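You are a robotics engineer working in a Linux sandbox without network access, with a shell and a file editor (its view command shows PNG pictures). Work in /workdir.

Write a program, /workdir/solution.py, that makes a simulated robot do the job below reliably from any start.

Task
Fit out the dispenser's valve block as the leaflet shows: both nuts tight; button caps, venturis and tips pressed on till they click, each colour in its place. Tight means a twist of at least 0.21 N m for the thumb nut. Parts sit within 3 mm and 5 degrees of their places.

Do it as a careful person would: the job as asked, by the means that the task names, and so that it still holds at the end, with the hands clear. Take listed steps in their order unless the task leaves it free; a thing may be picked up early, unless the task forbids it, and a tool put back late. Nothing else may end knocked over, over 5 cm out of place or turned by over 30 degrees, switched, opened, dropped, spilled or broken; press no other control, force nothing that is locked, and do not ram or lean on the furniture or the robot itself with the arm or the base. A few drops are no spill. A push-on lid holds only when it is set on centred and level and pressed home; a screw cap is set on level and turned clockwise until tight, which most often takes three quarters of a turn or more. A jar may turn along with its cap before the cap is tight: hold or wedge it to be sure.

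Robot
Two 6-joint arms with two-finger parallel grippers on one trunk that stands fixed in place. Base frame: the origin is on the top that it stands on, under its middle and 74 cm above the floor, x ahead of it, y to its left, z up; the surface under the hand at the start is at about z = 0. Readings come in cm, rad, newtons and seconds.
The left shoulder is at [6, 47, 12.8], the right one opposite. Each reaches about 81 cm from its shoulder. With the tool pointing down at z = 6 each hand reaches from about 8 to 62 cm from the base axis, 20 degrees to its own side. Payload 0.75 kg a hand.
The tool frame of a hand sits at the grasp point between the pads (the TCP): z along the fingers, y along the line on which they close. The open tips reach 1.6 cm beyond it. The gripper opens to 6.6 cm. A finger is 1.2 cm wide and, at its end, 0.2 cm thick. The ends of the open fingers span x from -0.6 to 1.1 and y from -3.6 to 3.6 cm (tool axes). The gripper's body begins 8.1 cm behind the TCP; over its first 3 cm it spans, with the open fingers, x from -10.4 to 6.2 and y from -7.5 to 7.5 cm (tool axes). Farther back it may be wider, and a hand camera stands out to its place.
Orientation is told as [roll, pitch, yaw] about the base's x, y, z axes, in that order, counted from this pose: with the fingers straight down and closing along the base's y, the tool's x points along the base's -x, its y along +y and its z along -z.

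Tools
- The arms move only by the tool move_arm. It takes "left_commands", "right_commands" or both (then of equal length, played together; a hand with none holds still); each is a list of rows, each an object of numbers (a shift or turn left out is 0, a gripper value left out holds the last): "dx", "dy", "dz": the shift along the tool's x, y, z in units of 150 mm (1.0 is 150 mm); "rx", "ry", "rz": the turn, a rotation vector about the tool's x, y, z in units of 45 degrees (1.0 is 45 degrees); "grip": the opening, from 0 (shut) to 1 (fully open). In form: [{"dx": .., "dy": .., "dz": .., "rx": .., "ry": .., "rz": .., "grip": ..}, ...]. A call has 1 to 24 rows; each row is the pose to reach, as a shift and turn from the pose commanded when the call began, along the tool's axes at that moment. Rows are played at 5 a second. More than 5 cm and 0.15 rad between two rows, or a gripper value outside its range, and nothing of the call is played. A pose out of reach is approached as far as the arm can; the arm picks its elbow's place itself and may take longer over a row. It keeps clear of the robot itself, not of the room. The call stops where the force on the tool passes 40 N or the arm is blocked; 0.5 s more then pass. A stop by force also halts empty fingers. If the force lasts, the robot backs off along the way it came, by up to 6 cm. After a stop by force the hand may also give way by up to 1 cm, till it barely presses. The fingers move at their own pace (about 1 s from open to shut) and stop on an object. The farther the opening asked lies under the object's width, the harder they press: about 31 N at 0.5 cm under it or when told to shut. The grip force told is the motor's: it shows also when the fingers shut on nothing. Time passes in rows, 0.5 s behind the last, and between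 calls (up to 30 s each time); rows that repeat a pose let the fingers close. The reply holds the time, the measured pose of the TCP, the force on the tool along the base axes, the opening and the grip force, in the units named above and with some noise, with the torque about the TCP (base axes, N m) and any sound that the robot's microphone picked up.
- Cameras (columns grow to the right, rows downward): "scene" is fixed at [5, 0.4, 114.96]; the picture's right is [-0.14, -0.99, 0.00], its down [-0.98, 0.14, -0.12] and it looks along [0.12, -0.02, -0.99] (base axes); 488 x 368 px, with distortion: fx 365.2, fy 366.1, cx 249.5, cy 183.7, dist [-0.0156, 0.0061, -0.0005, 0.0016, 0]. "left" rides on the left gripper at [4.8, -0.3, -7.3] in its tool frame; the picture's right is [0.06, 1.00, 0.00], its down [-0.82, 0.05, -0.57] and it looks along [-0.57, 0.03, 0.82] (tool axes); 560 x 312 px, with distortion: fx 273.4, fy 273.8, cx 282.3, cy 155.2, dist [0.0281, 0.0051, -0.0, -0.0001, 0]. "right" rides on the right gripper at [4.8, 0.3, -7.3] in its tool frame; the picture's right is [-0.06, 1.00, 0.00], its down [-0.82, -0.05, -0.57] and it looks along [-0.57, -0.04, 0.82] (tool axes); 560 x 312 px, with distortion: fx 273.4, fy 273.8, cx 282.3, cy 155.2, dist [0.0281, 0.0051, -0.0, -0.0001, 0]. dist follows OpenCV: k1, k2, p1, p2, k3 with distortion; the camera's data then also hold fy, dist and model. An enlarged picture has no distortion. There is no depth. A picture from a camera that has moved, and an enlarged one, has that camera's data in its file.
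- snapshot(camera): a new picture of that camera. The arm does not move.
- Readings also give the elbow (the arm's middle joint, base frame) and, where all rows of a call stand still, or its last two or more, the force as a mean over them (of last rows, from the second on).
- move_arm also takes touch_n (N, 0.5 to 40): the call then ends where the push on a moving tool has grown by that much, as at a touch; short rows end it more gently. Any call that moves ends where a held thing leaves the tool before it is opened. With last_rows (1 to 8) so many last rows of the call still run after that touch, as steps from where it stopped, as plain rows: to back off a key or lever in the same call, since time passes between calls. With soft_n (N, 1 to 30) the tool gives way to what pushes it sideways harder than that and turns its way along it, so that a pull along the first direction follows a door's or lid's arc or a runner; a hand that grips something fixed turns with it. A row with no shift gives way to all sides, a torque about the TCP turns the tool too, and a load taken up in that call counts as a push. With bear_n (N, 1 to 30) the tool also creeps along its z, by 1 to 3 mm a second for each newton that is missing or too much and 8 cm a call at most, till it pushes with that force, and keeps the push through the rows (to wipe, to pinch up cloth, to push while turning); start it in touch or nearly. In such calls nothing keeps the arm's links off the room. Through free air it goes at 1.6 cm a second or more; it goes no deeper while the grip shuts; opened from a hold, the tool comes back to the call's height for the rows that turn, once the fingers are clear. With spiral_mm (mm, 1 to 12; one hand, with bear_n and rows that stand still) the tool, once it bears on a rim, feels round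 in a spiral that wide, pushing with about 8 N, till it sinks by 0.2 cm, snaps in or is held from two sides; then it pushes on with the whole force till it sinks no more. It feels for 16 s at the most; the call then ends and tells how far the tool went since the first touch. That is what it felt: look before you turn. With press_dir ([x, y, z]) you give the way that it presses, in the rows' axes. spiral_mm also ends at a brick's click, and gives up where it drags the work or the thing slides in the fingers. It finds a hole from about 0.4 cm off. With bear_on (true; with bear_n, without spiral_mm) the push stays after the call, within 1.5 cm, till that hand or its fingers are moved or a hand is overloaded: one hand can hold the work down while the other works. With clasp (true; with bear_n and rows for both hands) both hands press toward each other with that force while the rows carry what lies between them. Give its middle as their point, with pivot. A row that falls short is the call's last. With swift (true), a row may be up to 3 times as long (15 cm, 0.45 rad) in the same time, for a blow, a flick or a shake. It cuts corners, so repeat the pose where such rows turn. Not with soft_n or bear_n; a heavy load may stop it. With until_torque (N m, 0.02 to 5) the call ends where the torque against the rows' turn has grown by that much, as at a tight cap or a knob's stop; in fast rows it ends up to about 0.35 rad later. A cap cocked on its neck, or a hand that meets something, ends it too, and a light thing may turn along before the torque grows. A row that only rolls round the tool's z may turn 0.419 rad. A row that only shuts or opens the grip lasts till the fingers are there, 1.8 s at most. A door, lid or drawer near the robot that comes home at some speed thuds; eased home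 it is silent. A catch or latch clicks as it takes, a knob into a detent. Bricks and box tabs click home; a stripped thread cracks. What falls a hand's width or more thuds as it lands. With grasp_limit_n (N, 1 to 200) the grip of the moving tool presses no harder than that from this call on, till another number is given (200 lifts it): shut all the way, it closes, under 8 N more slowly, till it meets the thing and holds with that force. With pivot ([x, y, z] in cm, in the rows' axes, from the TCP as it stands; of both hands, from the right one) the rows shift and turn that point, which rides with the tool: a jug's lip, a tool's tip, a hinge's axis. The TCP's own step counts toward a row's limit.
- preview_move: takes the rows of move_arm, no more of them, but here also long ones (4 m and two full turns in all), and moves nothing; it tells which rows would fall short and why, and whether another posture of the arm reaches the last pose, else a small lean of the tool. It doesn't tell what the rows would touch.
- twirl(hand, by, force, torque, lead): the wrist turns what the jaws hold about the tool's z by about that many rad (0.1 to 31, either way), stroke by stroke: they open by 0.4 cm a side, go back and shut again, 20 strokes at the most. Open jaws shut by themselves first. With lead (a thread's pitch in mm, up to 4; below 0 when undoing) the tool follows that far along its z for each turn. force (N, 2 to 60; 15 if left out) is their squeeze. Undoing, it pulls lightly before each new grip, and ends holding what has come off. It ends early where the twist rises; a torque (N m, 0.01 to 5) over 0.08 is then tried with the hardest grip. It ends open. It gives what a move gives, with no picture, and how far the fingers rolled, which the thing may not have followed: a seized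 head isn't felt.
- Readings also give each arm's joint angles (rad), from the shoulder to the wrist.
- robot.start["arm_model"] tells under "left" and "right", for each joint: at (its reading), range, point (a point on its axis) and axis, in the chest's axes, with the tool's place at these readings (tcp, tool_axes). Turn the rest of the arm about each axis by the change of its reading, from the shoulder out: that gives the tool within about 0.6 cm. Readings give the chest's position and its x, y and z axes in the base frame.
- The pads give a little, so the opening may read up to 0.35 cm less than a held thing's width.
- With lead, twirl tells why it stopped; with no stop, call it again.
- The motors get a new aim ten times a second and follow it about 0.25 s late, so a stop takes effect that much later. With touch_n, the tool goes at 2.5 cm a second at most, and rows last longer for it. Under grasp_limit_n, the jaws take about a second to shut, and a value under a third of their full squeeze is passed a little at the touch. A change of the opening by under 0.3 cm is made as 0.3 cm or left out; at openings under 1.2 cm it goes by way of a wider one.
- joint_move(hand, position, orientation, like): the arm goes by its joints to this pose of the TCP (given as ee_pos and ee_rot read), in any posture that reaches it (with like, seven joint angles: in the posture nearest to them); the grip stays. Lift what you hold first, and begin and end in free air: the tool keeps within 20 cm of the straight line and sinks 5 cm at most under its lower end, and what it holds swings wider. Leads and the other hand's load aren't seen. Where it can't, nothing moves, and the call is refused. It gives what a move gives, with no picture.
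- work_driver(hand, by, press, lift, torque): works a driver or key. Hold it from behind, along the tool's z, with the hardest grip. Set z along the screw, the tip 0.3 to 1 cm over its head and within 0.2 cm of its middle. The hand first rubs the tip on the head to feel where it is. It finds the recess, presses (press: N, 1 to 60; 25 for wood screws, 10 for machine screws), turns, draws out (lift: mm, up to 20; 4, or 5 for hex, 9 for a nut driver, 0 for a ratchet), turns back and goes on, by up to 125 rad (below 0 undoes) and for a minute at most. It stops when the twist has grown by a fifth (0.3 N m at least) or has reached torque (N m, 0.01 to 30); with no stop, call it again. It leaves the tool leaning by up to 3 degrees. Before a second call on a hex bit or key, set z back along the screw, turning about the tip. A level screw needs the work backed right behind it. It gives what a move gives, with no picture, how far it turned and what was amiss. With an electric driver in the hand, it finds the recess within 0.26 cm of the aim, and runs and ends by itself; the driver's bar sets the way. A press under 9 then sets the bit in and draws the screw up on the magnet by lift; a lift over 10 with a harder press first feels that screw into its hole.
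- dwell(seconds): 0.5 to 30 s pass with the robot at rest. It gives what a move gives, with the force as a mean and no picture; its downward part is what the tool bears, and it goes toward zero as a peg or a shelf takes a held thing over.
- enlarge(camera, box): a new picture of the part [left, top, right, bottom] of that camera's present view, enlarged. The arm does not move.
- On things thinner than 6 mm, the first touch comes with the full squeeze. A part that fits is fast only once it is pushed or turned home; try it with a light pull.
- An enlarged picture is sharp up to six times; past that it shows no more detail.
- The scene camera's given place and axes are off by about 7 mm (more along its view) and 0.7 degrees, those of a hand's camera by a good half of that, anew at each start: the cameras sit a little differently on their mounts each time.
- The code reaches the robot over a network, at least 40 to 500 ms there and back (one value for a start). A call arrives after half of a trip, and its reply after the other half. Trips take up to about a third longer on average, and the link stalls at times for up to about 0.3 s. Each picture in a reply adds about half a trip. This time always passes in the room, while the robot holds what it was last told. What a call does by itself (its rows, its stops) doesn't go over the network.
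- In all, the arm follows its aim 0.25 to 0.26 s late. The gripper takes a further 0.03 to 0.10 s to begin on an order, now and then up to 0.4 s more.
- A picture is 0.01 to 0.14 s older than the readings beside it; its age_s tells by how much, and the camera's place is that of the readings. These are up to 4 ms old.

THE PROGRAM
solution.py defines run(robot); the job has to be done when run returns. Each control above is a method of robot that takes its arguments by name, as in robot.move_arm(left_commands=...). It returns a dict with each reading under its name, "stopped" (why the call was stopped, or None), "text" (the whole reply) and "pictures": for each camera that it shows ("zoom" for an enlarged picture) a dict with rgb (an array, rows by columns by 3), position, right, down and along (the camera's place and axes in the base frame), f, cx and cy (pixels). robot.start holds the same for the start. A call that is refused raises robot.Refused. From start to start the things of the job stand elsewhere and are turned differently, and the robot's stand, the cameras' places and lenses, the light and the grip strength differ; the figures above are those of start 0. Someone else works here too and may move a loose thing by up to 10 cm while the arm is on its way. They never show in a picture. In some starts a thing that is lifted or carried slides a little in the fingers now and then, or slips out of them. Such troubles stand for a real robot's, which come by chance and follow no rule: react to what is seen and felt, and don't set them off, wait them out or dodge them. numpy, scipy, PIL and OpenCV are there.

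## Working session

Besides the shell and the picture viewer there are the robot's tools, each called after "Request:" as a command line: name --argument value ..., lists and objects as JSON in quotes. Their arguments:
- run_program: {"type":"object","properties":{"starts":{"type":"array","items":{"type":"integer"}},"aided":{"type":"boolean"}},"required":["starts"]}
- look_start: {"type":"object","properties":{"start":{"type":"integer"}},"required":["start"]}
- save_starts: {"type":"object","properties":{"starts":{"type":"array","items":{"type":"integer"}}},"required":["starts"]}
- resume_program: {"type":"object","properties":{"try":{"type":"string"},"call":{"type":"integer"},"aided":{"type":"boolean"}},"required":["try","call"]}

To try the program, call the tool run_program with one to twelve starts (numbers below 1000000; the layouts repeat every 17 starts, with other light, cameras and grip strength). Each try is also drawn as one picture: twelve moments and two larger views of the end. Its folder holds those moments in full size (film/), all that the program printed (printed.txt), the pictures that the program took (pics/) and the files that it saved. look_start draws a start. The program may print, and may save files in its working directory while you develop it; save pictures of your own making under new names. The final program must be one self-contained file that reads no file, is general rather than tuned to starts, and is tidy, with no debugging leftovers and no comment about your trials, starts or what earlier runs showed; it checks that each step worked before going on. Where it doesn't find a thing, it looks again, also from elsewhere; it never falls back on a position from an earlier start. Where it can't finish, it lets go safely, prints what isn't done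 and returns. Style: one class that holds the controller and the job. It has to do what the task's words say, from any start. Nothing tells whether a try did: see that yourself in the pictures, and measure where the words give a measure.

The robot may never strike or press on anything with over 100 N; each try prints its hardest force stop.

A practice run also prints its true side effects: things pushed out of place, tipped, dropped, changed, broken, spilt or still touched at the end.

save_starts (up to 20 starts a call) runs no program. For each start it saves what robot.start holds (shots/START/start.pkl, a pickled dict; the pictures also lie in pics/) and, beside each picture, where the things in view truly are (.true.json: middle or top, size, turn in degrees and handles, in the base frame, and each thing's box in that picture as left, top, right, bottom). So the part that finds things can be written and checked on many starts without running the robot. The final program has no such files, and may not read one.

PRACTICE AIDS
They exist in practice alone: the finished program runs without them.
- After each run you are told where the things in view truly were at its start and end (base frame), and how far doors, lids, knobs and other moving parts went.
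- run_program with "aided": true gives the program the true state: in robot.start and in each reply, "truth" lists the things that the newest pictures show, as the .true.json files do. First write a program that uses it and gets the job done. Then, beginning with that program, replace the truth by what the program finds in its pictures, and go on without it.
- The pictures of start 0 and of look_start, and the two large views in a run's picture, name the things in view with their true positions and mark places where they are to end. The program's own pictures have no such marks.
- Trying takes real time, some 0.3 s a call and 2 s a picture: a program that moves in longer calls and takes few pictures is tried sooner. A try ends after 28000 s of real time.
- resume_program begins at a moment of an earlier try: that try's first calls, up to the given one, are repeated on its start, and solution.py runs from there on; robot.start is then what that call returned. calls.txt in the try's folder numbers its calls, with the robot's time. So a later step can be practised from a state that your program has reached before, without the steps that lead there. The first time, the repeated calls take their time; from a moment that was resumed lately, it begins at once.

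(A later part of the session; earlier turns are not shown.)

```bash
cd /workdir && grep -h RESULT runs/044_*/log.txt | cut -d']' -f2 | sort -k2,2 -k3,3V; grep -hE 'TEXT|Traceback|Error' runs/044_*/log.txt | cut -c1-160 | head
```

```text
 RESULT cap up tilt 0 edge 0.0 want 3.2 got 3.3 0.1 up True
 RESULT cap up tilt 0 edge 0.0 want 3.2 got 3.5 -0.3 up True
 RESULT cap up tilt 0 edge 0.0 want 3.2 got 3.7 -0.0 up True
 RESULT cap up tilt 0 edge 0.0 want 5.7 got 6.0 -0.1 up True
 RESULT cap up tilt 0 edge 0.1 want 3.2 got 3.4 0.4 up True
 RESULT cap up tilt 0 edge 0.1 want 5.7 got 5.7 -0.5 up True
 RESULT cap up tilt 0 edge 0.1 want 5.7 got 5.8 0.2 up True
 RESULT cap up tilt 10 edge 0.0 want 3.2 got 3.5 -0.1 up True
 RESULT cap up tilt 10 edge 0.0 want 5.7 got 6.1 0.0 up True
 RESULT cap up tilt 10 edge 0.1 want 3.2 got 3.2 -0.3 up True
 RESULT cap up tilt 10 edge 0.1 want 3.2 got 3.6 0.0 up True
 RESULT nut up tilt 0 edge 0.0 want 5.7 got 5.9 -0.3 up True
 RESULT nut up tilt 0 edge 0.1 want 5.7 got 7.7 0.8 up False
 RESULT nut up tilt 10 edge 0.0 want 5.7 got 5.7 0.3 up True
 RESULT nut up tilt 10 edge 0.1 want 3.2 got 3.3 -0.3 up True
 RESULT nut up tilt 20 edge 0.1 want 3.2 got 3.3 -0.0 up True
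 RESULT nut up tilt 20 edge 0.2 want 3.2 got 3.5 -0.3 up True
 RESULT strainer up tilt 0 edge 0.0 want 3.2 got 3.8 0.4 up True
 RESULT strainer up tilt 0 edge 0.1 want 3.2 got 3.8 -0.2 up True
 RESULT strainer up tilt 0 edge 0.1 want 3.2 got 3.8 0.3 up True
 RESULT strainer up tilt 10 edge 0.0 want 3.2 got 0.5 -0.0 up False
 RESULT strainer up tilt 10 edge 0.1 want 3.2 got 3.5 -0.4 up True
 RESULT strainer up tilt 10 edge 0.1 want 3.2 got 3.9 0.2 up True
 RESULT strainer up tilt 10 edge 0.1 want 3.2 got 3.9 0.3 up True
 RESULT strainer up tilt 10 edge 0.2 want 5.7 got 5.9 0.7 up True
 RESULT strainer up tilt 10 edge 0.5 want 5.7 got 5.4 1.4 up False
 RESULT strainer up tilt 20 edge 0.0 want 5.7 got 6.6 0.3 L True
 RESULT strainer up tilt 30 edge 0.2 want 5.7 got 5.3 -0.4 up True
 RESULT strainer up tilt 30 edge 0.4 want 3.2 got 3.0 0.7 up True
 RESULT tip L0 tilt 10 edge 0.0 want 3.2 got 3.4 0.2 L True
 RESULT tip L0 tilt 30 edge 0.3 want 3.2 got 3.3 -0.0 L True
 RESULT tip L30 tilt 0 edge 0.0 want 5.7 got 5.7 -0.2 L True
 RESULT tip L30 tilt 10 edge 0.0 want 3.2 got 2.4 -0.7 L False
 RESULT tip L60 tilt 0 edge 0.0 want 5.7 got 6.2 -1.5 L True
 RESULT tip L60 tilt 0 edge 0.1 want 3.2 got 3.0 0.9 L True
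 RESULT tip L60 tilt 0 edge 0.1 want 3.2 got 3.6 0.8 L True
 RESULT tip L60 tilt 0 edge 0.1 want 5.7 got 5.4 1.1 L False
 RESULT tip L60 tilt 20 edge 0.2 want 5.7 got 5.1 1.2 L False
 RESULT tip L90 tilt 0 edge 0.0 want 5.7 got 8.2 -0.2 L False
 RESULT tip L90 tilt 0 edge 0.0 want 5.7 got 9.8 0.8 L False
 RESULT tip L90 tilt 0 edge 0.2 want 5.7 got 6.7 0.1 L True
 RESULT venturi L0 tilt 0 edge 0.1 want 5.7 got 5.8 0.3 L True
 RESULT venturi L0 tilt 10 edge 0.2 want 5.7 got 5.9 -0.2 L True
 RESULT venturi L0 tilt 30 edge 0.4 want 3.2 got 2.7 -1.6 L True
 RESULT venturi L1 tilt 0 edge 0.1 want 5.7 got 6.0 0.3 L True
 RESULT venturi L30 tilt 0 edge 0.0 want 3.2 got 2.2 -0.6 L False
 RESULT venturi L30 tilt 0 edge 0.1 want 5.7 got 4.6 0.1 L False
 RESULT venturi L30 tilt 30 edge 0.4 want 5.7 got 2.2 1.4 L False
 RESULT venturi L60 tilt 0 edge 0.0 want 5.7 got 5.2 0.4 L True
 RESULT venturi L60 tilt 10 edge 0.0 want 3.2 got 2.7 -0.2 L True
 RESULT venturi L60 tilt 10 edge 0.0 want 3.2 got 2.8 0.6 L False
 RESULT venturi L60 tilt 30 edge 0.4 want 5.7 got 0.0 -0.0 L True
[136 281] TEXT move_arm stopped in row 8 (left hand): the force on the tool passed its limit at 58 N (the readings are from after the stop); the commanded pose 
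[272 650] TEXT move_arm None left hand out of reach, approached as far as the arm can: row 12 (row 12: the arm would meet the robot's body; short by 0.1 cm and 
```

```bash
cd /workdir && ls && ls dev dev/parts runs | head -120 && wc -l dev/parts/* && cat solution.py
```

```text
dev
pics
runs
shots
solution.py
start0
tmp
dev:
__pycache__
base.py
brief.py
build.py
dbg.py
drop.py
drop_data.py
ed.py
parts
sol.py
sol_v1.py
sol_v2.py
sol_v3.py
tools.py
vis0.py
wrap.py

dev/parts:
00_head.py
10_geom.py
20_motion.py
30_see.py
40_find.py
45_close.py
50_plan.py
60_hands.py
70_job.py
90_tail.py

runs:
002_start1
003_start4
004_start4
005_start4
006_start4
007_start4
007_start5
008_start4
009_start7
010_start7
011_start0
011_start8
012_start0
012_start8
013_start0
013_start2
014_start0
014_start11
014_start15
014_start2
014_start3
014_start6
014_start7
014_start8
015_start15
016_start15
017_start0
018_start0
019_start0
020_start0
021_start0
022_start0
023_start0
024_start0
025_start0
026_start15
026_start7
026_start8
027_start15
027_start8
028_start15
029_start15
030_start15
031_start15
032_start1
033_start2
033_start3
033_start4
033_start5
033_start6
034_start10
034_start11
034_start12
034_start13
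034_start14
034_start16
034_start17
034_start20
034_start24
034_start25
034_start32
034_start9
035_start18
035_start19
035_start21
035_start22
035_start23
035_start26
035_start27
035_start28
035_start29
035_start30
036_start33
036_start34
036_start35
036_start36
036_start37
036_start38
036_start39
036_start40
036_start41
036_start42
037_start43
037_start44
037_start45
037_start46
037_start47
037_start48
037_start49
    93 dev/parts/00_head.py
   426 dev/parts/10_geom.py
   293 dev/parts/20_motion.py
   284 dev/parts/30_see.py
   208 dev/parts/40_find.py
   255 dev/parts/45_close.py
   165 dev/parts/50_plan.py
   207 dev/parts/60_hands.py
    96 dev/parts/70_job.py
     4 dev/parts/90_tail.py
  2031 total
import sys
sys.path.insert(0,'/workdir/dev')
from drop import *
def run(robot): full(robot,None,DragTest)
```

```bash
cd /workdir && cat dev/drop.py && cat dev/dbg.py
```

```text
from dbg import *
class Drop(D):
    """practice only: lets some parts fall over the block; the normal flow has to recover"""
    odds=dict(strainer=0.25,plate=0.0,nut=0.3,cap=0.25,venturi=0.25,tip=0.25)
    def insert(s,part,move):
        if not hasattr(s,'rng'): s.rng=np.random.default_rng(int(abs(s.block[0,3])*1e4)); s.asked=set()
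        key=part.kind,len(s.done)
        if key in s.asked: return D.insert(s,part,move)
        s.asked.add(key)
        if s.rng.random()>s.odds[part.kind]: return D.insert(s,part,move)
        h=move.hand
        for k in range(20):
            if part.kind=='plate': T=pose(s.block[:3,0]*s.rng.uniform(-2,9)+(0,0,s.rng.uniform(10,11.5)-move.goal[2,3]))@move.put
            else:
                at=apply(s.block,[(s.rng.uniform(-7,2),SIDE[h]*s.rng.uniform(-3,15),0)])[0]
                T=pose(np.r_[(at-move.goal[:3,3])[:2],s.rng.uniform(9.5,12)-move.goal[2,3]])@move.put
            if np.isfinite(s.strain(h,T)) and s.room(T,OPEN,s.obstacles(),s.carried(h))>0.5 and s.travel(h,T): break
        s.grip(h,part.span+1.0); s.call('dwell',seconds=1.0); s.grip(h,0); s.say('DROPPED',part.kind,part.colour,apply(inverse(s.block),[s.tool(h)[:3,3]])[0]); s.checkpoint()
    def fit_out(s,kind):
        D.fit_out(s,kind); return True
class PlateDrop(Drop):
    odds=dict(strainer=0,plate=1,nut=0,cap=0,venturi=0,tip=0)
    def fit_out(s,kind):
        return D.fit_out(s,kind) and kind!='plate'
    def look_for(s,p,at,n):
        if p.kind!='plate': return D.look_for(s,p,at,n)
        s.survey(place=at,radius=15); s.search_block('plate')
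        s.say('TRUTH',[(apply(inverse(s.block),[t['centre']])[0],t['yaw'],t['tilt'],t['size']) for t in s.reply.get('truth',[]) if 'plate' in t['name']])
        raise SystemExit
class DragTest(D):
    def ways_to_shove(s,p,solids):
        W=[w for w in D.ways_to_shove(s,p,solids) if norm((w.goal-p.frame)[:3,3])>2.5]; s.pick=W[s.rng.integers(len(W))] if W else None; return [s.pick] if W else []
    def within_reach(s,*a): return True
    def look_for(s,*a): pass
    def fit_out(s,kind):
        s.rng=np.random.default_rng(int(abs(s.block[0,3])*1e4)); s.checkpoint()
        for p in [p for p in s.those('loose') if p.kind!='plate']:
            if p.state!='loose': continue
            s.examine(p)
            if not p.examined: continue
            c=centre_of(p); F=p.frame
            if not s.shove(p): continue
            w=s.pick; shift=(w.goal-F)[:3,3]; way=shift/norm(shift); s.examine(p)
            q=min(s.those('loose',p.kind),key=lambda q:norm(centre_of(q)-c-shift)+9*(q.colour!=p.colour)); d=centre_of(q)-c
            s.say('RESULT',p.kind,'L%.0f'%np.degrees(np.arccos(min(1,abs(way@F[:3,2])))) if lies(F) else 'up','tilt',tilt(w.path[0]),'edge',round(abs(w.path[0][:3,0]@way),1),'want',round(norm(shift),1),'got',round(d@way,1),round(np.cross(way,d)[2],1),'L' if lies(q.frame) else 'up',q is p)
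        raise SystemExit
import sys,pickle,time,copy,traceback
sys.path.insert(0,'/workdir/dev')
from sol import *
np.set_printoptions(linewidth=200,suppress=True,precision=2)
def slim(sh):
    d=SimpleNamespace(**{k:v for k,v in vars(sh).items() if k in ('hand','f','width','centre','reading','truth','time','tag','tool','camera','call')})
    d.jpg=cv2.imencode('.jpg',sh.rgb[...,::-1],[cv2.IMWRITE_JPEG_QUALITY,97,cv2.IMWRITE_JPEG_SAMPLING_FACTOR,cv2.IMWRITE_JPEG_SAMPLING_FACTOR_444])[1]; return d
def tell(p): return f"{p.kind}/{p.colour}{centre_of(p).round(1)}{'L%.0f'%np.degrees(np.arctan2(p.frame[1,2],p.frame[0,2])) if lies(p.frame) else '^v'[int(p.frame[2,2]<0)]}:{p.merit:.2f}"
def tilt(T): return round(float(np.degrees(np.arccos(np.clip(-T[2,2],-1,1)))))
class D(Fitter):
    def __init__(s,robot,state=None):
        s.log=[]; s.shots=[]; s.tag=''; s.t0=time.time(); s.calls=0; s.out=open('log.txt','w'); s.last=None
        if state is None: Fitter.__init__(s,robot)
        else:
            Fitter.__init__(s,SimpleNamespace(start=pickle.load(open('/workdir/shots/0/start.pkl','rb'))))
            s.__dict__.update(pickle.load(open(state,'rb')) if isinstance(state,str) else state); s.robot=robot; s.reply={**s.reply,**robot.start}
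    def say(s,*a): print(f"[{s.calls} {s.reply['time']:.0f}]",*a,file=s.out,flush=True)
    def call(s,name,**k):
        r=Fitter.call(s,name,**k)
        if 'refused' in (r['stopped'] or ''): s.say('REFUSED',name,r['stopped']); return r
        s.calls+=1
        if name not in('enlarge','preview_move'):
            s.log.append(dict(call=s.calls,name=name,tag=s.tag,args={a:b for a,b in k.items() if 'commands' not in a},reply={a:b for a,b in r.items() if a not in('pictures','truth','arm_model')}))
            L=[l for l in r['text'].splitlines() if not l.startswith(('left_','right_','chest','time')) and 'joints allow' not in l and 'stops so far' not in l]
            if r.get('stopped') or L: s.say('TEXT',name,r.get('stopped'),' / '.join(L)[:400])
        return r
    def state(s): return {k:v for k,v in vars(s).items() if k not in('robot','log','shots','t0','out','cases')}
    def checkpoint(s,name=None):
        d=s.state(); d['reply']={k:v for k,v in d['reply'].items() if k!='pictures'}
        pickle.dump(d,open(f'cp{s.calls}.pkl','wb')); name and s.say('checkpoint',name,'real',round(time.time()-s.t0))
    def play(s,hand,c,*a,**k):
        q0=s.joints(hand)-s.offset[hand]
        ok=Fitter.play(s,hand,c,*a,**k); s.log[-1].update(hand=hand,commands=np.array(c),q0=q0,q=s.joints(hand)-s.offset[hand])
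        return ok
    def shoot(s,hand,*a,**k):
        sh=Fitter.shoot(s,hand,*a,**k); sh.truth=s.reply.get('truth'); sh.time=s.reply['time']; sh.tag=s.tag; sh.call=s.calls
        s.shots.append(slim(sh)); return sh
    def dump(s,name='D.pkl'):
        pickle.dump(SimpleNamespace(**{k:v for k,v in vars(s).items() if k not in('robot','out')}),open(name,'wb'))
    def fit(s,*a,**k):
        s.last=Fitter.fit(s,*a,**k); s.scores=getattr(s,'scores',[])[-40:]+[round(float(s.last.score),2)]; return s.last
    def survey(s,*a,**k):
        s.tag='survey'; s.say('SURVEY',a,k); r=Fitter.survey(s,*a,**k); s.say('surveyed',len(s.boards),s.leaflet is not None,len(s.those('loose'))); return r
    def search_block(s,kind):
        s.tag='search '+kind; n=len(s.parts); t=time.process_time(); s.say('SEARCH BLOCK',kind); s.checkpoint(); Fitter.search_block(s,kind); s.say('SEARCH found',[(tell(p),apply(inverse(s.block),[centre_of(p)])[0]) for p in s.parts[n:]],f'{time.process_time()-t:.0f}s')
    def look_for(s,p,at,n): s.say('LOOK FOR',tell(p),at,n); Fitter.look_for(s,p,at,n); s.say('LOOK end',s.known(p.kind,p.colour)>=n)
    def fit_out(s,kind):
        s.say('STEP',kind); s.checkpoint(kind); r=Fitter.fit_out(s,kind); s.say('STEP END',kind,r); return r
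    def move_on(s,p,*a):
        if not p.examined: s.checkpoint()
        return Fitter.move_on(s,p,*a)
    def shift_away(s,p): s.say('SHIFT',tell(p)); return Fitter.shift_away(s,p)
    def shove(s,p):
        c=centre_of(p); t=tell(p); s.tag='shove'; r=Fitter.shove(s,p); s.say('NOTE SHOVE',t,r,centre_of(p)-c); return r
    def set_aside(s,h): s.say('SET ASIDE'); return Fitter.set_aside(s,h)
    def enter(s,p,h,T): r=Fitter.enter(s,p,h,T); s.say('enter',r,round(s.height(h,T),2)); return r
    def stir(s,h,T):
        a=s.height(h,T); r=Fitter.stir(s,h,T); s.say(f' STIR {a:.2f}->',((s.tool(h)-T)@s.held[h].in_hand)[:3,3],s.reply[h+'_contact_force']); return r
    def roll(s,h,a,n,*b,**k):
        r=Fitter.roll(s,h,a,n,*b,**k); a>0 and s.say(f' roll {a:.1f}',r,s.tool(h)[:3,3],s.reply[h+'_contact_force'],s.reply[h+'_moment'][2],s.width(h)); return r
    def on_seat(s,*a): r=Fitter.on_seat(s,*a); s.say(' on seat',round(r.score,2),r.count,round(r.rise,2)); return r
    def learn(s,h):
        s.tag='cal'; r=Fitter.learn(s,h); s.say('learn',h,r,len(s.sightings),s.offset[h]*57.3,twist(s.block)); return r
    def revise(s,shots):
        old=s.those('loose'); Fitter.revise(s,shots); new=s.those('loose')
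        s.say('revise','-',[tell(p) for p in old if p.state!='loose'],'+',[tell(p) for p in new if not any(p is q for q in old)])
    def identify(s,shots,p,*a):
        s.scores=[]; c=centre_of(p); r=Fitter.identify(s,shots,p,*a); s.say(' identify',r,tell(p),centre_of(p)-c,sorted(s.scores)[::-1][:1]+sorted(set(np.round(s.scores,1).tolist()))[::-1][1:3]); return r
    def examine(s,p):
        s.tag='examine '+p.kind; s.say('EXAMINE',tell(p)); return Fitter.examine(s,p)
    def plan(s,p,*a,**k):
        t=time.process_time(); m=Fitter.plan(s,p,*a,**k)
        s.say('PLAN',tell(p),*([m.hand,round(m.cost,1),*([tilt(m.take.tool),'open',round(m.take.opening,1),'way',tilt(-pose(m.take.way)[:,[0,1,3]]),'turn',m.take.turn] if hasattr(m.take,'tool') else []),'put',tilt(m.put),m.goal[:3,3],m.goal[:3,2],m.place] if m else ['NONE']),f'{time.process_time()-t:.1f}s'); return m
    def take(s,p,h,t):
        s.tag='take '+p.kind; s.scores=[]; c=centre_of(p); r=Fitter.take(s,p,h,t); s.say('take',p.state,s.scores,centre_of(p)-c,'w',s.width(h),s.reply[h+'_gripper_force'],s.reply[h+'_contact_force']); s.tag='carry '+p.kind; return r
    def travel(s,h,T,*a,**k):
        r=Fitter.travel(s,h,T,*a,**k); r or s.say('NOTE travel failed',h,T[:3,3],s.tool(h)[:3,3]); return r
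    def route(s,h,*a):
        r=Fitter.route(s,h,*a); (r is None or len(r)>4) and s.say('NOTE route',r and len(r)); return r
    def put_down(s,p,m):
        r=Fitter.put_down(s,p,m); s.say('put',p.state,p.examined,s.scores[-1:],centre_of(p)-middle(p.kind,m.goal)); return r
    def look_in_hand(s,h):
        p=s.held[h]; old=p.in_hand; s.scores=[]; r=Fitter.look_in_hand(s,h)
        s.__dict__.setdefault('cases',[]).append(('hand',s.calls,h,p.kind,p.colour,old,p.in_hand))
        s.say(' in hand',s.scores,middle(p.kind,p.in_hand)-middle(p.kind,old),twist(p.in_hand@inverse(old))[3:]*57,'w',s.width(h)); return r
    def block_here(s,sh):
        b=Fitter.block_here(s,sh); d=b@inverse(s.block); s.say(' block',s.scores[-1],s.last.count,(d@sh.tool-sh.tool)[:3,3],twist(d)[3:]*57); return b
    def nudge(s,h,T,P,w):
        n=s.calls; m=s.miss(h,T,P); Fitter.nudge(s,h,T,P,w); s.calls>n and s.say(f' nudge {m:.2f}->{s.miss(h,T,P):.2f} in',s.calls-n)
    def push(s,h,T,F):
        r=Fitter.push(s,h,T,F); s.say(f' push {F}',((s.tool(h)-T)@s.held[h].in_hand)[:3,3] if s.held[h] else None,s.reply[h+'_contact_force'],s.width(h)); return r
    def let_go(s,h,*a):
        f=s.reply[h+'_contact_force']; p=s.held[h]; Fitter.let_go(s,h,*a); s.say(' let go',f,p.frame[:3,3],p.frame[:3,2]*57)
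    def truth(s,name): return [(t['centre'],t['yaw'],t['tilt'],*[(k,v) for k,v in t.items() if k not in('name','centre','yaw','tilt','size','box','foot_top_z')]) for t in s.reply.get('truth',[]) if name in t['name']]
def full(robot,state=None,cls=D):
    s=cls(robot,state)
    try:
        if state is None: s.work()
        else:
            s.locate_block=s.learn=lambda *a:True; real=s.survey
            def skip(): del s.survey,s.locate_block,s.learn
            s.survey=skip; s.work()
    except SystemExit: pass
    except Exception: s.say(traceback.format_exc()); print('CRASH')
    finally: s.say('END real',round(time.time()-s.t0),sorted(s.done)); s.dump()
```

```bash
cd /workdir && cat dev/parts/00_head.py dev/parts/50_plan.py
```

```text
"""Fits out the dispenser's valve block: strainers, plate, nuts, caps, venturis, tips.

Lengths are in cm, angles in rad, poses are 4 x 4 matrices in the base frame.  A round
part's frame has its origin in the middle of the end that goes down and z along its axis.
"""
import itertools
from types import SimpleNamespace

import cv2
import numpy as np
from scipy.optimize import least_squares
from scipy.spatial.transform import Rotation

# The arms.
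SIDE = {'left': 1.0, 'right': -1.0}
OTHER = {'left': 'right', 'right': 'left'}
SHOULDER = {hand: np.array([6.0, 47.0 * side, 12.8]) for hand, side in SIDE.items()}
UPPER_ARM, ELBOW_SET, FOREARM, HAND = np.hypot(6, 30), np.arctan2(6, 30), 30.0, 19.97
JOINT_LOW = np.array([-1.08, -0.9, 0.42, -2.9, 0.4, -2.95])
JOINT_HIGH = np.array([1.29, 1.17, 2.75, 2.9, 2.12, 2.95])
FINGERS_DOWN = np.diag([-1.0, 1.0, -1.0])
OPEN, SHUT = 6.6, 0.05
PAD_X, FINGERTIP = 0.33, 1.63
SAG = np.array([0, 2.6, 2.06, 12, 7.5, 0]) * 1e-3
GIVE = np.array([4, 3.0, 3.0, 12, 7.5, 15]) * 1e-3
FRICTION = np.array([2.5, 0, 5, 2, 2.5, 3.5]) * 1e-3
LOAD_FRICTION = np.array([0, 1.9, 0, 0, 0, 0]) * 1e-3
PICTURE = (560, 312)

# The valve block: origin on its top under the middle of the stems, x to the rear.
COLUMNS = (9.9, 3.3, -3.3, -9.9)
BLOCK_HEIGHT = 4.0
BLOCK_BODY = ((-8.57, -16.42, -BLOCK_HEIGHT), (4.89, 16.42, 0.0))
SOCKETS = {'tip': (-6.93, 0.78, 0.42, 1.11), 'venturi': (-3.63, 1.225, 0.83, 1.6),
           'strainer': (2.685, 1.28, 0.93, 1.58)}
STEM = [(0.835, 0), (0.835, 1.63), (0.56, 1.63), (0.56, 3.92), (0.4, 3.92), (0.4, 4.55), (0.28, 4.75)]
STUDS = ((1.3, 14.62), (1.3, -14.62))
STUD = [(0.9, 0), (0.9, 2.88), (0.32, 2.88), (0.32, 5.08)]
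BLOCK_LUGS = (((-3.2, -19, -BLOCK_HEIGHT), (-0.5, 19, -2.4)), ((1.1, 0, -3.0), (3.1, 18.6, -0.8)))
# The plate (origin in the middle of its underside), the rests under it, and the boards.
PLATE_BODY = ((-2.7, -16.2, 0), (2.7, 16.2, 0.8))
PLATE_HOLES = [(-1.3, y, 0.7) for y in COLUMNS] + [(0, y, 0.405) for _, y in STUDS]
REST_HEIGHT = 1.4
RESTS = [((-4.1, y - 0.7, -REST_HEIGHT), (4.1, y + 0.7, 0)) for y in (-6.45, 6.45)]
BOARD_BODY = ((-7.5, -10, 0), (7.5, 10, 1.8))
# The leaflet (origin in the middle of its lower edge), the leaning box that holds its easel,
# and a wider one that the arm keeps out of.
LEAFLET_WIDTH, LEAFLET_LEAN = 21, 0.53
EASEL, EASEL_BERTH = ((-0.2, -21.4, 0), (16.5, 21.4, 34)), ((-1.5, -22.8, 8), (16.5, 22.8, 36))
# How far the bench runs behind the block and to its sides.
BENCH = (42, 61.5)

# The round parts: outline (radius, z), further circles (radius, z), and the colours they show.
PROFILES = {
    'strainer': [(0.76, 0), (0.9, 0.18), (0.9, 1.5), (1.15, 1.5), (1.15, 2.7)],
    'nut': [(1.0, 0), (1.0, 0.3), (1.35, 0.3), (1.35, 1.5)],
    'cap': [(1.3, 0), (1.3, 1.52), (1.15, 1.75)],
    'venturi': [(0.645, 0), (0.79, 0.15), (0.79, 1.5), (1.135, 1.5), (1.135, 3.5), (0.735, 4.2), (0.585, 4.2),
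                (0.585, 4.8), (0.705, 4.8), (0.537, 5.6)],
    'tip': [(0.28, 0), (0.4, 0.14), (0.4, 1.0), (0.75, 1.0), (0.75, 2.6), (0.44, 3.0)]}
CIRCLES = {'strainer': [(0.635, 2.7)], 'cap': [(0.41, 0)],
           'venturi': [(0.8, z) for z in (0.43, 0.61, 0.88, 1.06)] + [(0.372, 5.6)], 'tip': []}
# Where a part is held: the z on its axis, and the tool's z at which that point lies.
HOLDS = {'strainer': (2.0, 1.15), 'nut': (0.8, 1.05), 'cap': (0.88, 1.0), 'venturi': (2.5, 0.95),
         'tip': (1.8, 1.25), 'plate': (0.25, 0.9)}
# How far above its seat a part first meets it.
ENTRY = {'strainer': 1.5, 'plate': 2.2, 'nut': 1.4, 'cap': 0.85, 'venturi': 1.5, 'tip': 1.0}
# How much wider than a part the fingers open (freely, in a tight place), how far from it they pause,
# and the cost of putting it down on its way.
SLACKS, HOVER, DETOUR = (1.3, 0.7), 2.5, 1.5
# Ways to take a part: the extra cost, the fingers' slack, whether they reach less deep, how far askew.
TAKES = ((0, SLACKS[0], False, 0), (0.5, SLACKS[1], False, 0), (1.5, SLACKS[0], True, 0), (2, SLACKS[1], True, 0),
         (3.5, SLACKS[0] + 0.3, False, 0.45), (3.5, SLACKS[0] + 0.3, False, -0.45))
# Circles of another colour, how likely each kind is to stand, to lie and to stand on its head,
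# and its tilt when it lies.
MARKS = {'nut': [(0.5, 0), (0.5, 1.5)], 'venturi': [(0.82, 0.55), (0.82, 0.95)]}
STANCES = {'strainer': (1, 0.85, 0.85), 'nut': (1, 0.85, 0.98), 'cap': (1, 0.94, 0.98),
           'venturi': (0.85, 1, 0), 'tip': (0.7, 1, 0.8)}
LYING = dict.fromkeys(STANCES, np.pi / 2) | {'strainer': 1.43}
# The leaflet's steps in their order, and what goes where, from left to right.
COLOURS = {'strainer': ['pale'] * 4, 'plate': ['slate'], 'nut': ['black'] * 2,
           'cap': ['blue', 'green', 'red', 'yellow'], 'venturi': ['black'] * 4,
           'tip': ['orange', 'purple', 'teal', 'pink']}
SNAPPING = ('cap', 'venturi', 'tip')
# The nuts: how far above its seat the thread takes, its pitch, the angle from lobe to lobe,
# and the twists (N m) at which a nut counts as snug and to which it is then tightened.
THREAD, PITCH, LOBE, SNUG, TIGHT = 0.75, 0.127, np.pi / 4, 0.12, 0.36
# Hue (degrees), its spread, and the range of saturation, once the block looks grey.
HUES = {'blue': (221, 16, 0.48, 1), 'green': (135, 24, 0.33, 1), 'red': (5, 11, 0.55, 1),
        'yellow': (46, 11, 0.68, 1), 'orange': (24, 10, 0.7, 1), 'purple': (276, 28, 0.33, 1),
        'teal': (178, 15, 0.42, 1), 'pink': (336, 20, 0.2, 0.65)}


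    # ---------------------------------------------------------------- planning

    def seat(self, kind, index):
        """The pose of a part when it is in its place."""
        if kind == 'plate':
            return self.block @ pose((STUDS[0][0], 0, STUD[1][1]))
        if kind == 'nut':
            return self.block @ pose((*STUDS[index], STUD[1][1] + PLATE_BODY[1][2]))
        if kind == 'cap':
            return self.block @ pose((0, COLUMNS[index], STEM[3][1]))
        x, _, _, top = SOCKETS[kind]
        return self.block @ pose((x, COLUMNS[index], top - ENTRY[kind]))

    def in_seat(self, part):
        """Whether a part stands in or right over any seat of its kind."""
        return any(norm((part.frame - self.seat(part.kind, place))[:2, 3]) < 0.7 and on_block(part)
                   for place in range(len(COLOURS[part.kind])))

    def ease(self, hand, part, frames, holds, spans, solids, slack, berth=2.3):
        """For each pose of a part and each grip: the cost and the best tool pose, of all turns about
        the part's axis.  The fingers stand `slack` wider than the part."""
        turns = np.radians(np.arange(0, 1 if part.kind == 'plate' else 360, 15))
        tools = np.array(frames)[:, None, None] @ spin(2, turns) @ holds[:, None]
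        lean, skew = np.arccos(np.clip(-tools[..., 2, 2], -1, 1)), np.abs(tools[..., 2, 1])
        cost = np.where((lean < 0.93) & (skew < 0.4), lean ** 2 + 4 * skew ** 2, np.inf)
        able = np.isfinite(cost)
        cost[able] += sum(self.strain(hand, lifted(tools[able], rise), spans[0] + slack, berth)
                          for rise in (0, 1.5))
        cost += (np.abs(holds[:, 2, 1]) > 0.5)[:, None] + 0.3 * np.abs(np.sin(4 * turns)) * (part.kind == 'nut')
        for span in np.unique(spans):
            able = np.isfinite(cost) & (spans == span)[:, None]
            width = min(span + slack, OPEN)
            cost[able] += np.where(self.room(tools[able], width, solids, most=0.2) > 0.06, 0, np.inf)
            able &= np.isfinite(cost)
            cost[able] += 8 * (0.7 - self.room(lifted(tools[able], 0.6), width, solids, most=0.7)) ** 2
        turning = np.abs(backward(hand, tools[np.isfinite(cost)]) - self.joints(hand))
        cost[np.isfinite(cost)] += 0.05 * turning.max(1, initial=0)
        best = cost.argmin(2)[..., None]
        return np.take_along_axis(cost, best, 2)[..., 0], np.take_along_axis(tools, best[..., None, None], 2)[:, :, 0]

    @staticmethod
    def free_places(solids, towards, count=5):
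        """Some places on the table with much room round them, on the way to a point."""
        cells = np.array([(x, y, 0.6) for x in np.arange(12, 54, 2) for y in np.arange(-36, 37, 2)])
        merit = gaps(cells, solids, 7.0) - 0.04 * norm(cells - towards)
        places = []
        while len(places) < count and merit.max() > 1.5:
            places.append(cells[merit.argmax()] * (1, 1, 0))
            merit[norm(cells - places[-1]) < 22 / count ** 0.5] = 0
        return places

    def way_out(self, hand, tools, width, solids, slants):
        """For each tool pose: the clearest straight way up, of these slants, and how much room it lacks."""
        ways = np.multiply.outer(np.sin(slants), np.cross(tools[:, :3, 1], (0, 0, 1)))
        ways[..., 2] = np.cos(slants)[:, None]
        shifts = [ways * HOVER / 2] + [ways * HOVER + (0, 0, rise) for rise in (0, 1.5, 3)]
        room = self.room(pose(shifts) @ tools, width, solids, most=0.6)
        able = (room.min(0) > 0.06) & np.isfinite(self.strain(hand, pose(shifts[1]) @ tools, width, -0.5))
        lack = np.where(able, ((0.6 - room) ** 2).sum(0), np.inf) + 0.1 * np.abs(slants)[:, None]
        return ways[lack.argmin(0), np.arange(len(tools))], lack.min(0)

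    def ways_to_take(self, hand, part, holds, spans, solids):
        """The best way to take a part in each grip.  In a tight place the fingers open less or reach less
        deep; at the edge of the arm's reach they meet a lying part askew and turn it as they shut."""
        takes = [SimpleNamespace(cost=np.inf) for _ in holds]
        slants = np.array([0, 0.35, -0.35, 0.7, -0.7])[:1 if self.in_seat(part) else 5]
        shallow = pose((0, 0, max(HOLDS[part.kind][1] - 1.3, -0.3)))
        for extra, slack, back, turn in TAKES:
            if extra > min(take.cost for take in takes) + 0.6 or turn and (part.kind == 'nut' or not lies(part.frame)):
                break
            (costs,), (tools,) = self.ease(hand, part, [turned(part.kind, part.frame, turn)],
                                           holds @ shallow if back else holds, spans, solids, slack, -0.5)
            for span in np.unique(spans[np.isfinite(costs) & (spans <= (2 * RADIUS[part.kind] if turn else OPEN))]):
                able, opening = np.flatnonzero(np.isfinite(costs) & (spans == span)), min(span + slack, OPEN)
                for k, way, lack in zip(able, *self.way_out(hand, tools[able], opening, solids, slants)):
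                    take = SimpleNamespace(cost=costs[k] + 4 * lack + extra, tool=tools[k], opening=opening, way=way,
                                           turn=turn, span=span)
                    takes[k] = min(takes[k], take, key=lambda take: take.cost)
        return takes

    def stops(self, part, solids, count):
        """Poses in which a part may be put down on its way, and the cost of each: more where it was before."""
        if part.kind == 'plate':
            return [self.rests if self.rests is not None else part.frame], np.full(1, DETOUR)
        ways = [(0, 0)] + [(LYING[part.kind], k * np.pi / 4) for k in range(8) if part.frame[2, 2] < 0.7]
        ways += [(np.pi, 0)] * bool(part.frame[2, 2] < -0.7)
        towards = np.mean([self.seat(part.kind, place) for place in self.open_places(part.kind, part.colour)], 0)
        frames = [resting(part.kind, place, *way) for place in self.free_places(solids, towards[:3, 3], count)
                  for way in ways]
        return frames, DETOUR + 2.0 * np.array([sum(norm((frame - old)[:3, 2:].T) @ (3, 1) < 2.5 for old in part.trail)
                                                for frame in frames])

    def plan(self, part, seating=True):
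        """The next move of a part: to a seat, or to a place on the table from which that is easier."""
        holds, spans = grips(part.kind)
        solids, places = self.obstacles(part), self.open_places(part.kind, part.colour)
        if part.state == 'held':
            holds, spans = np.concatenate([[inverse(part.in_hand)], holds]), np.r_[part.span, spans]
            start = {hand: [SimpleNamespace(cost=np.inf if k else 0) for k in range(len(holds))]
                     for hand in SIDE if self.held[hand] is part}
        else:
            start = {hand: self.ways_to_take(hand, part, holds, spans, solids) for hand in SIDE}
        slope = np.arccos(-holds[:, 2, 2].clip(-1, 1))
        fitting = np.where(slope < (0.08 if part.kind == 'nut' else 0.72), 0.5 * slope ** 2, np.inf)
        seats = [self.seat(part.kind, place) for place in places]
        ends = {hand: self.ease(hand, part, seats, holds, spans, solids, SLACKS[1]) for hand in SIDE}
        end = {hand: (ends[hand][0] + fitting).min(0) for hand in SIDE}

        def cheapest(hand, costs, frames, tools, places):
            costs = costs + [take.cost for take in start[hand]]
            row, k = np.unravel_index(costs.argmin(), costs.shape)
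            return SimpleNamespace(hand=hand, cost=costs[row, k], take=start[hand][k], goal=frames[row],
                                   put=tools[row, k], place=places[row] if places else None)

        moves = [cheapest(hand, ends[hand][0] + fitting, seats, ends[hand][1], places) for hand in start if seating]
        ideal = min(end[hand].min() for hand in SIDE)
        for count, enough in ((5, ideal + DETOUR + 0.7), (16, 10)):
            if any(move.cost < enough for move in moves) or (part.kind, part.state) == ('plate', 'loose'):
                break
            frames, detour = self.stops(part, solids, count)
            stops = {hand: self.ease(hand, part, frames, holds, spans, solids, SLACKS[0]) for hand in SIDE}
            onward = detour + (30 if part.state == 'held' or len(part.trail) < 6 else np.inf)
            for _ in range(3):
                after = {hand: np.minimum(end[hand], (stops[hand][0] + onward[:, None]).min(0)) for hand in SIDE}
                onward = np.minimum.reduce([onward] + [detour + (stops[hand][0] + after[hand]).min(1) for hand in SIDE])
            moves += [cheapest(hand, stops[hand][0] + onward[:, None], frames, stops[hand][1], None) for hand in start]
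        return min((move for move in moves if np.isfinite(move.cost)), key=lambda move: move.cost, default=None)

    def open_places(self, kind, colour=None):
        return [place for place, wanted in enumerate(COLOURS[kind])
                if (kind, place) not in self.done and colour in (None, wanted)]

    def within_reach(self, part, solids):
        """Whether either hand could take a part that lay among these obstacles."""
        return any(np.isfinite(take.cost) for hand in SIDE
                   for take in self.ways_to_take(hand, part, *grips(part.kind), solids))


    def ways_to_shove(self, part, solids):
        """Ways to shove a part with the shut fingertips, the easiest first.  They come down behind it
        or, if it can roll away under them, on its rear flank."""
        points, centre = np.vstack([surface(body) for body in bodies([part])]), centre_of(part)
        (turns, lean), steps, shoves = attitudes(), np.arange(13) * 0.5, []
        for way in apply(spin(2, np.arctan2(*part.frame[1::-1, 2])), circle(1, 0, 12)):
            room = gaps(points + np.multiply.outer(steps, way)[:, None] + (0, 0, 0.3), solids, 0.1).min(1)
            length = steps[np.cumprod(room > min(room[0], 0) - 0.1).sum() - 1]
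            along = abs(way @ part.frame[:3, 2])
            rear = ((centre - points) @ way).max() + (-0.15 if lies(part.frame) and along < 0.3 else 0.3)
            touch = np.r_[(centre - rear * way)[:2], points[:, 2].min() + 0.55]
            tools = pose(touch - 0.5 * np.outer(np.abs(turns[:, :3, 0] @ way), way)) @ turns
            tools = tools @ pose((-PAD_X, 0, -FINGERTIP))
            awkward = lean ** 2 + 3 * turns[:, 2, 0] ** 2 + (turns[:, :3, 0] @ way) ** 2 + 4 * along * (1 - along)
            awkward[turns[:, :3, 2] @ way < -0.55] = np.inf
            for hand, shift in itertools.product(SIDE, np.outer([run for run in (2, 3.5, 6) if run <= length], way)):
                moves = np.outer((0, 0, 0.5, 1, 1), shift) + np.outer((1, 0, 0, 0, 1), (0, 0, HOVER + 1))
                paths = pose(moves)[:, None] @ tools
                cost = self.strain(hand, paths, SHUT, 0).max(0) + awkward
                able = np.flatnonzero(np.isfinite(cost))
                if len(able):
                    room = self.room(paths[:, able], SHUT, solids, most=0.5).min(0)
                    cost = np.where(room > 0.03, cost[able] + 6 * (0.5 - room) ** 2, np.inf)
                    shoves.append(SimpleNamespace(hand=hand, cost=cost.min() - 0.15 * norm(shift),
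                                                  goal=pose(shift - 0.3 * way) @ part.frame,
                                                  path=paths[:, able[cost.argmin()]]))
        return sorted((shove for shove in shoves if np.isfinite(shove.cost)), key=lambda shove: shove.cost)
```

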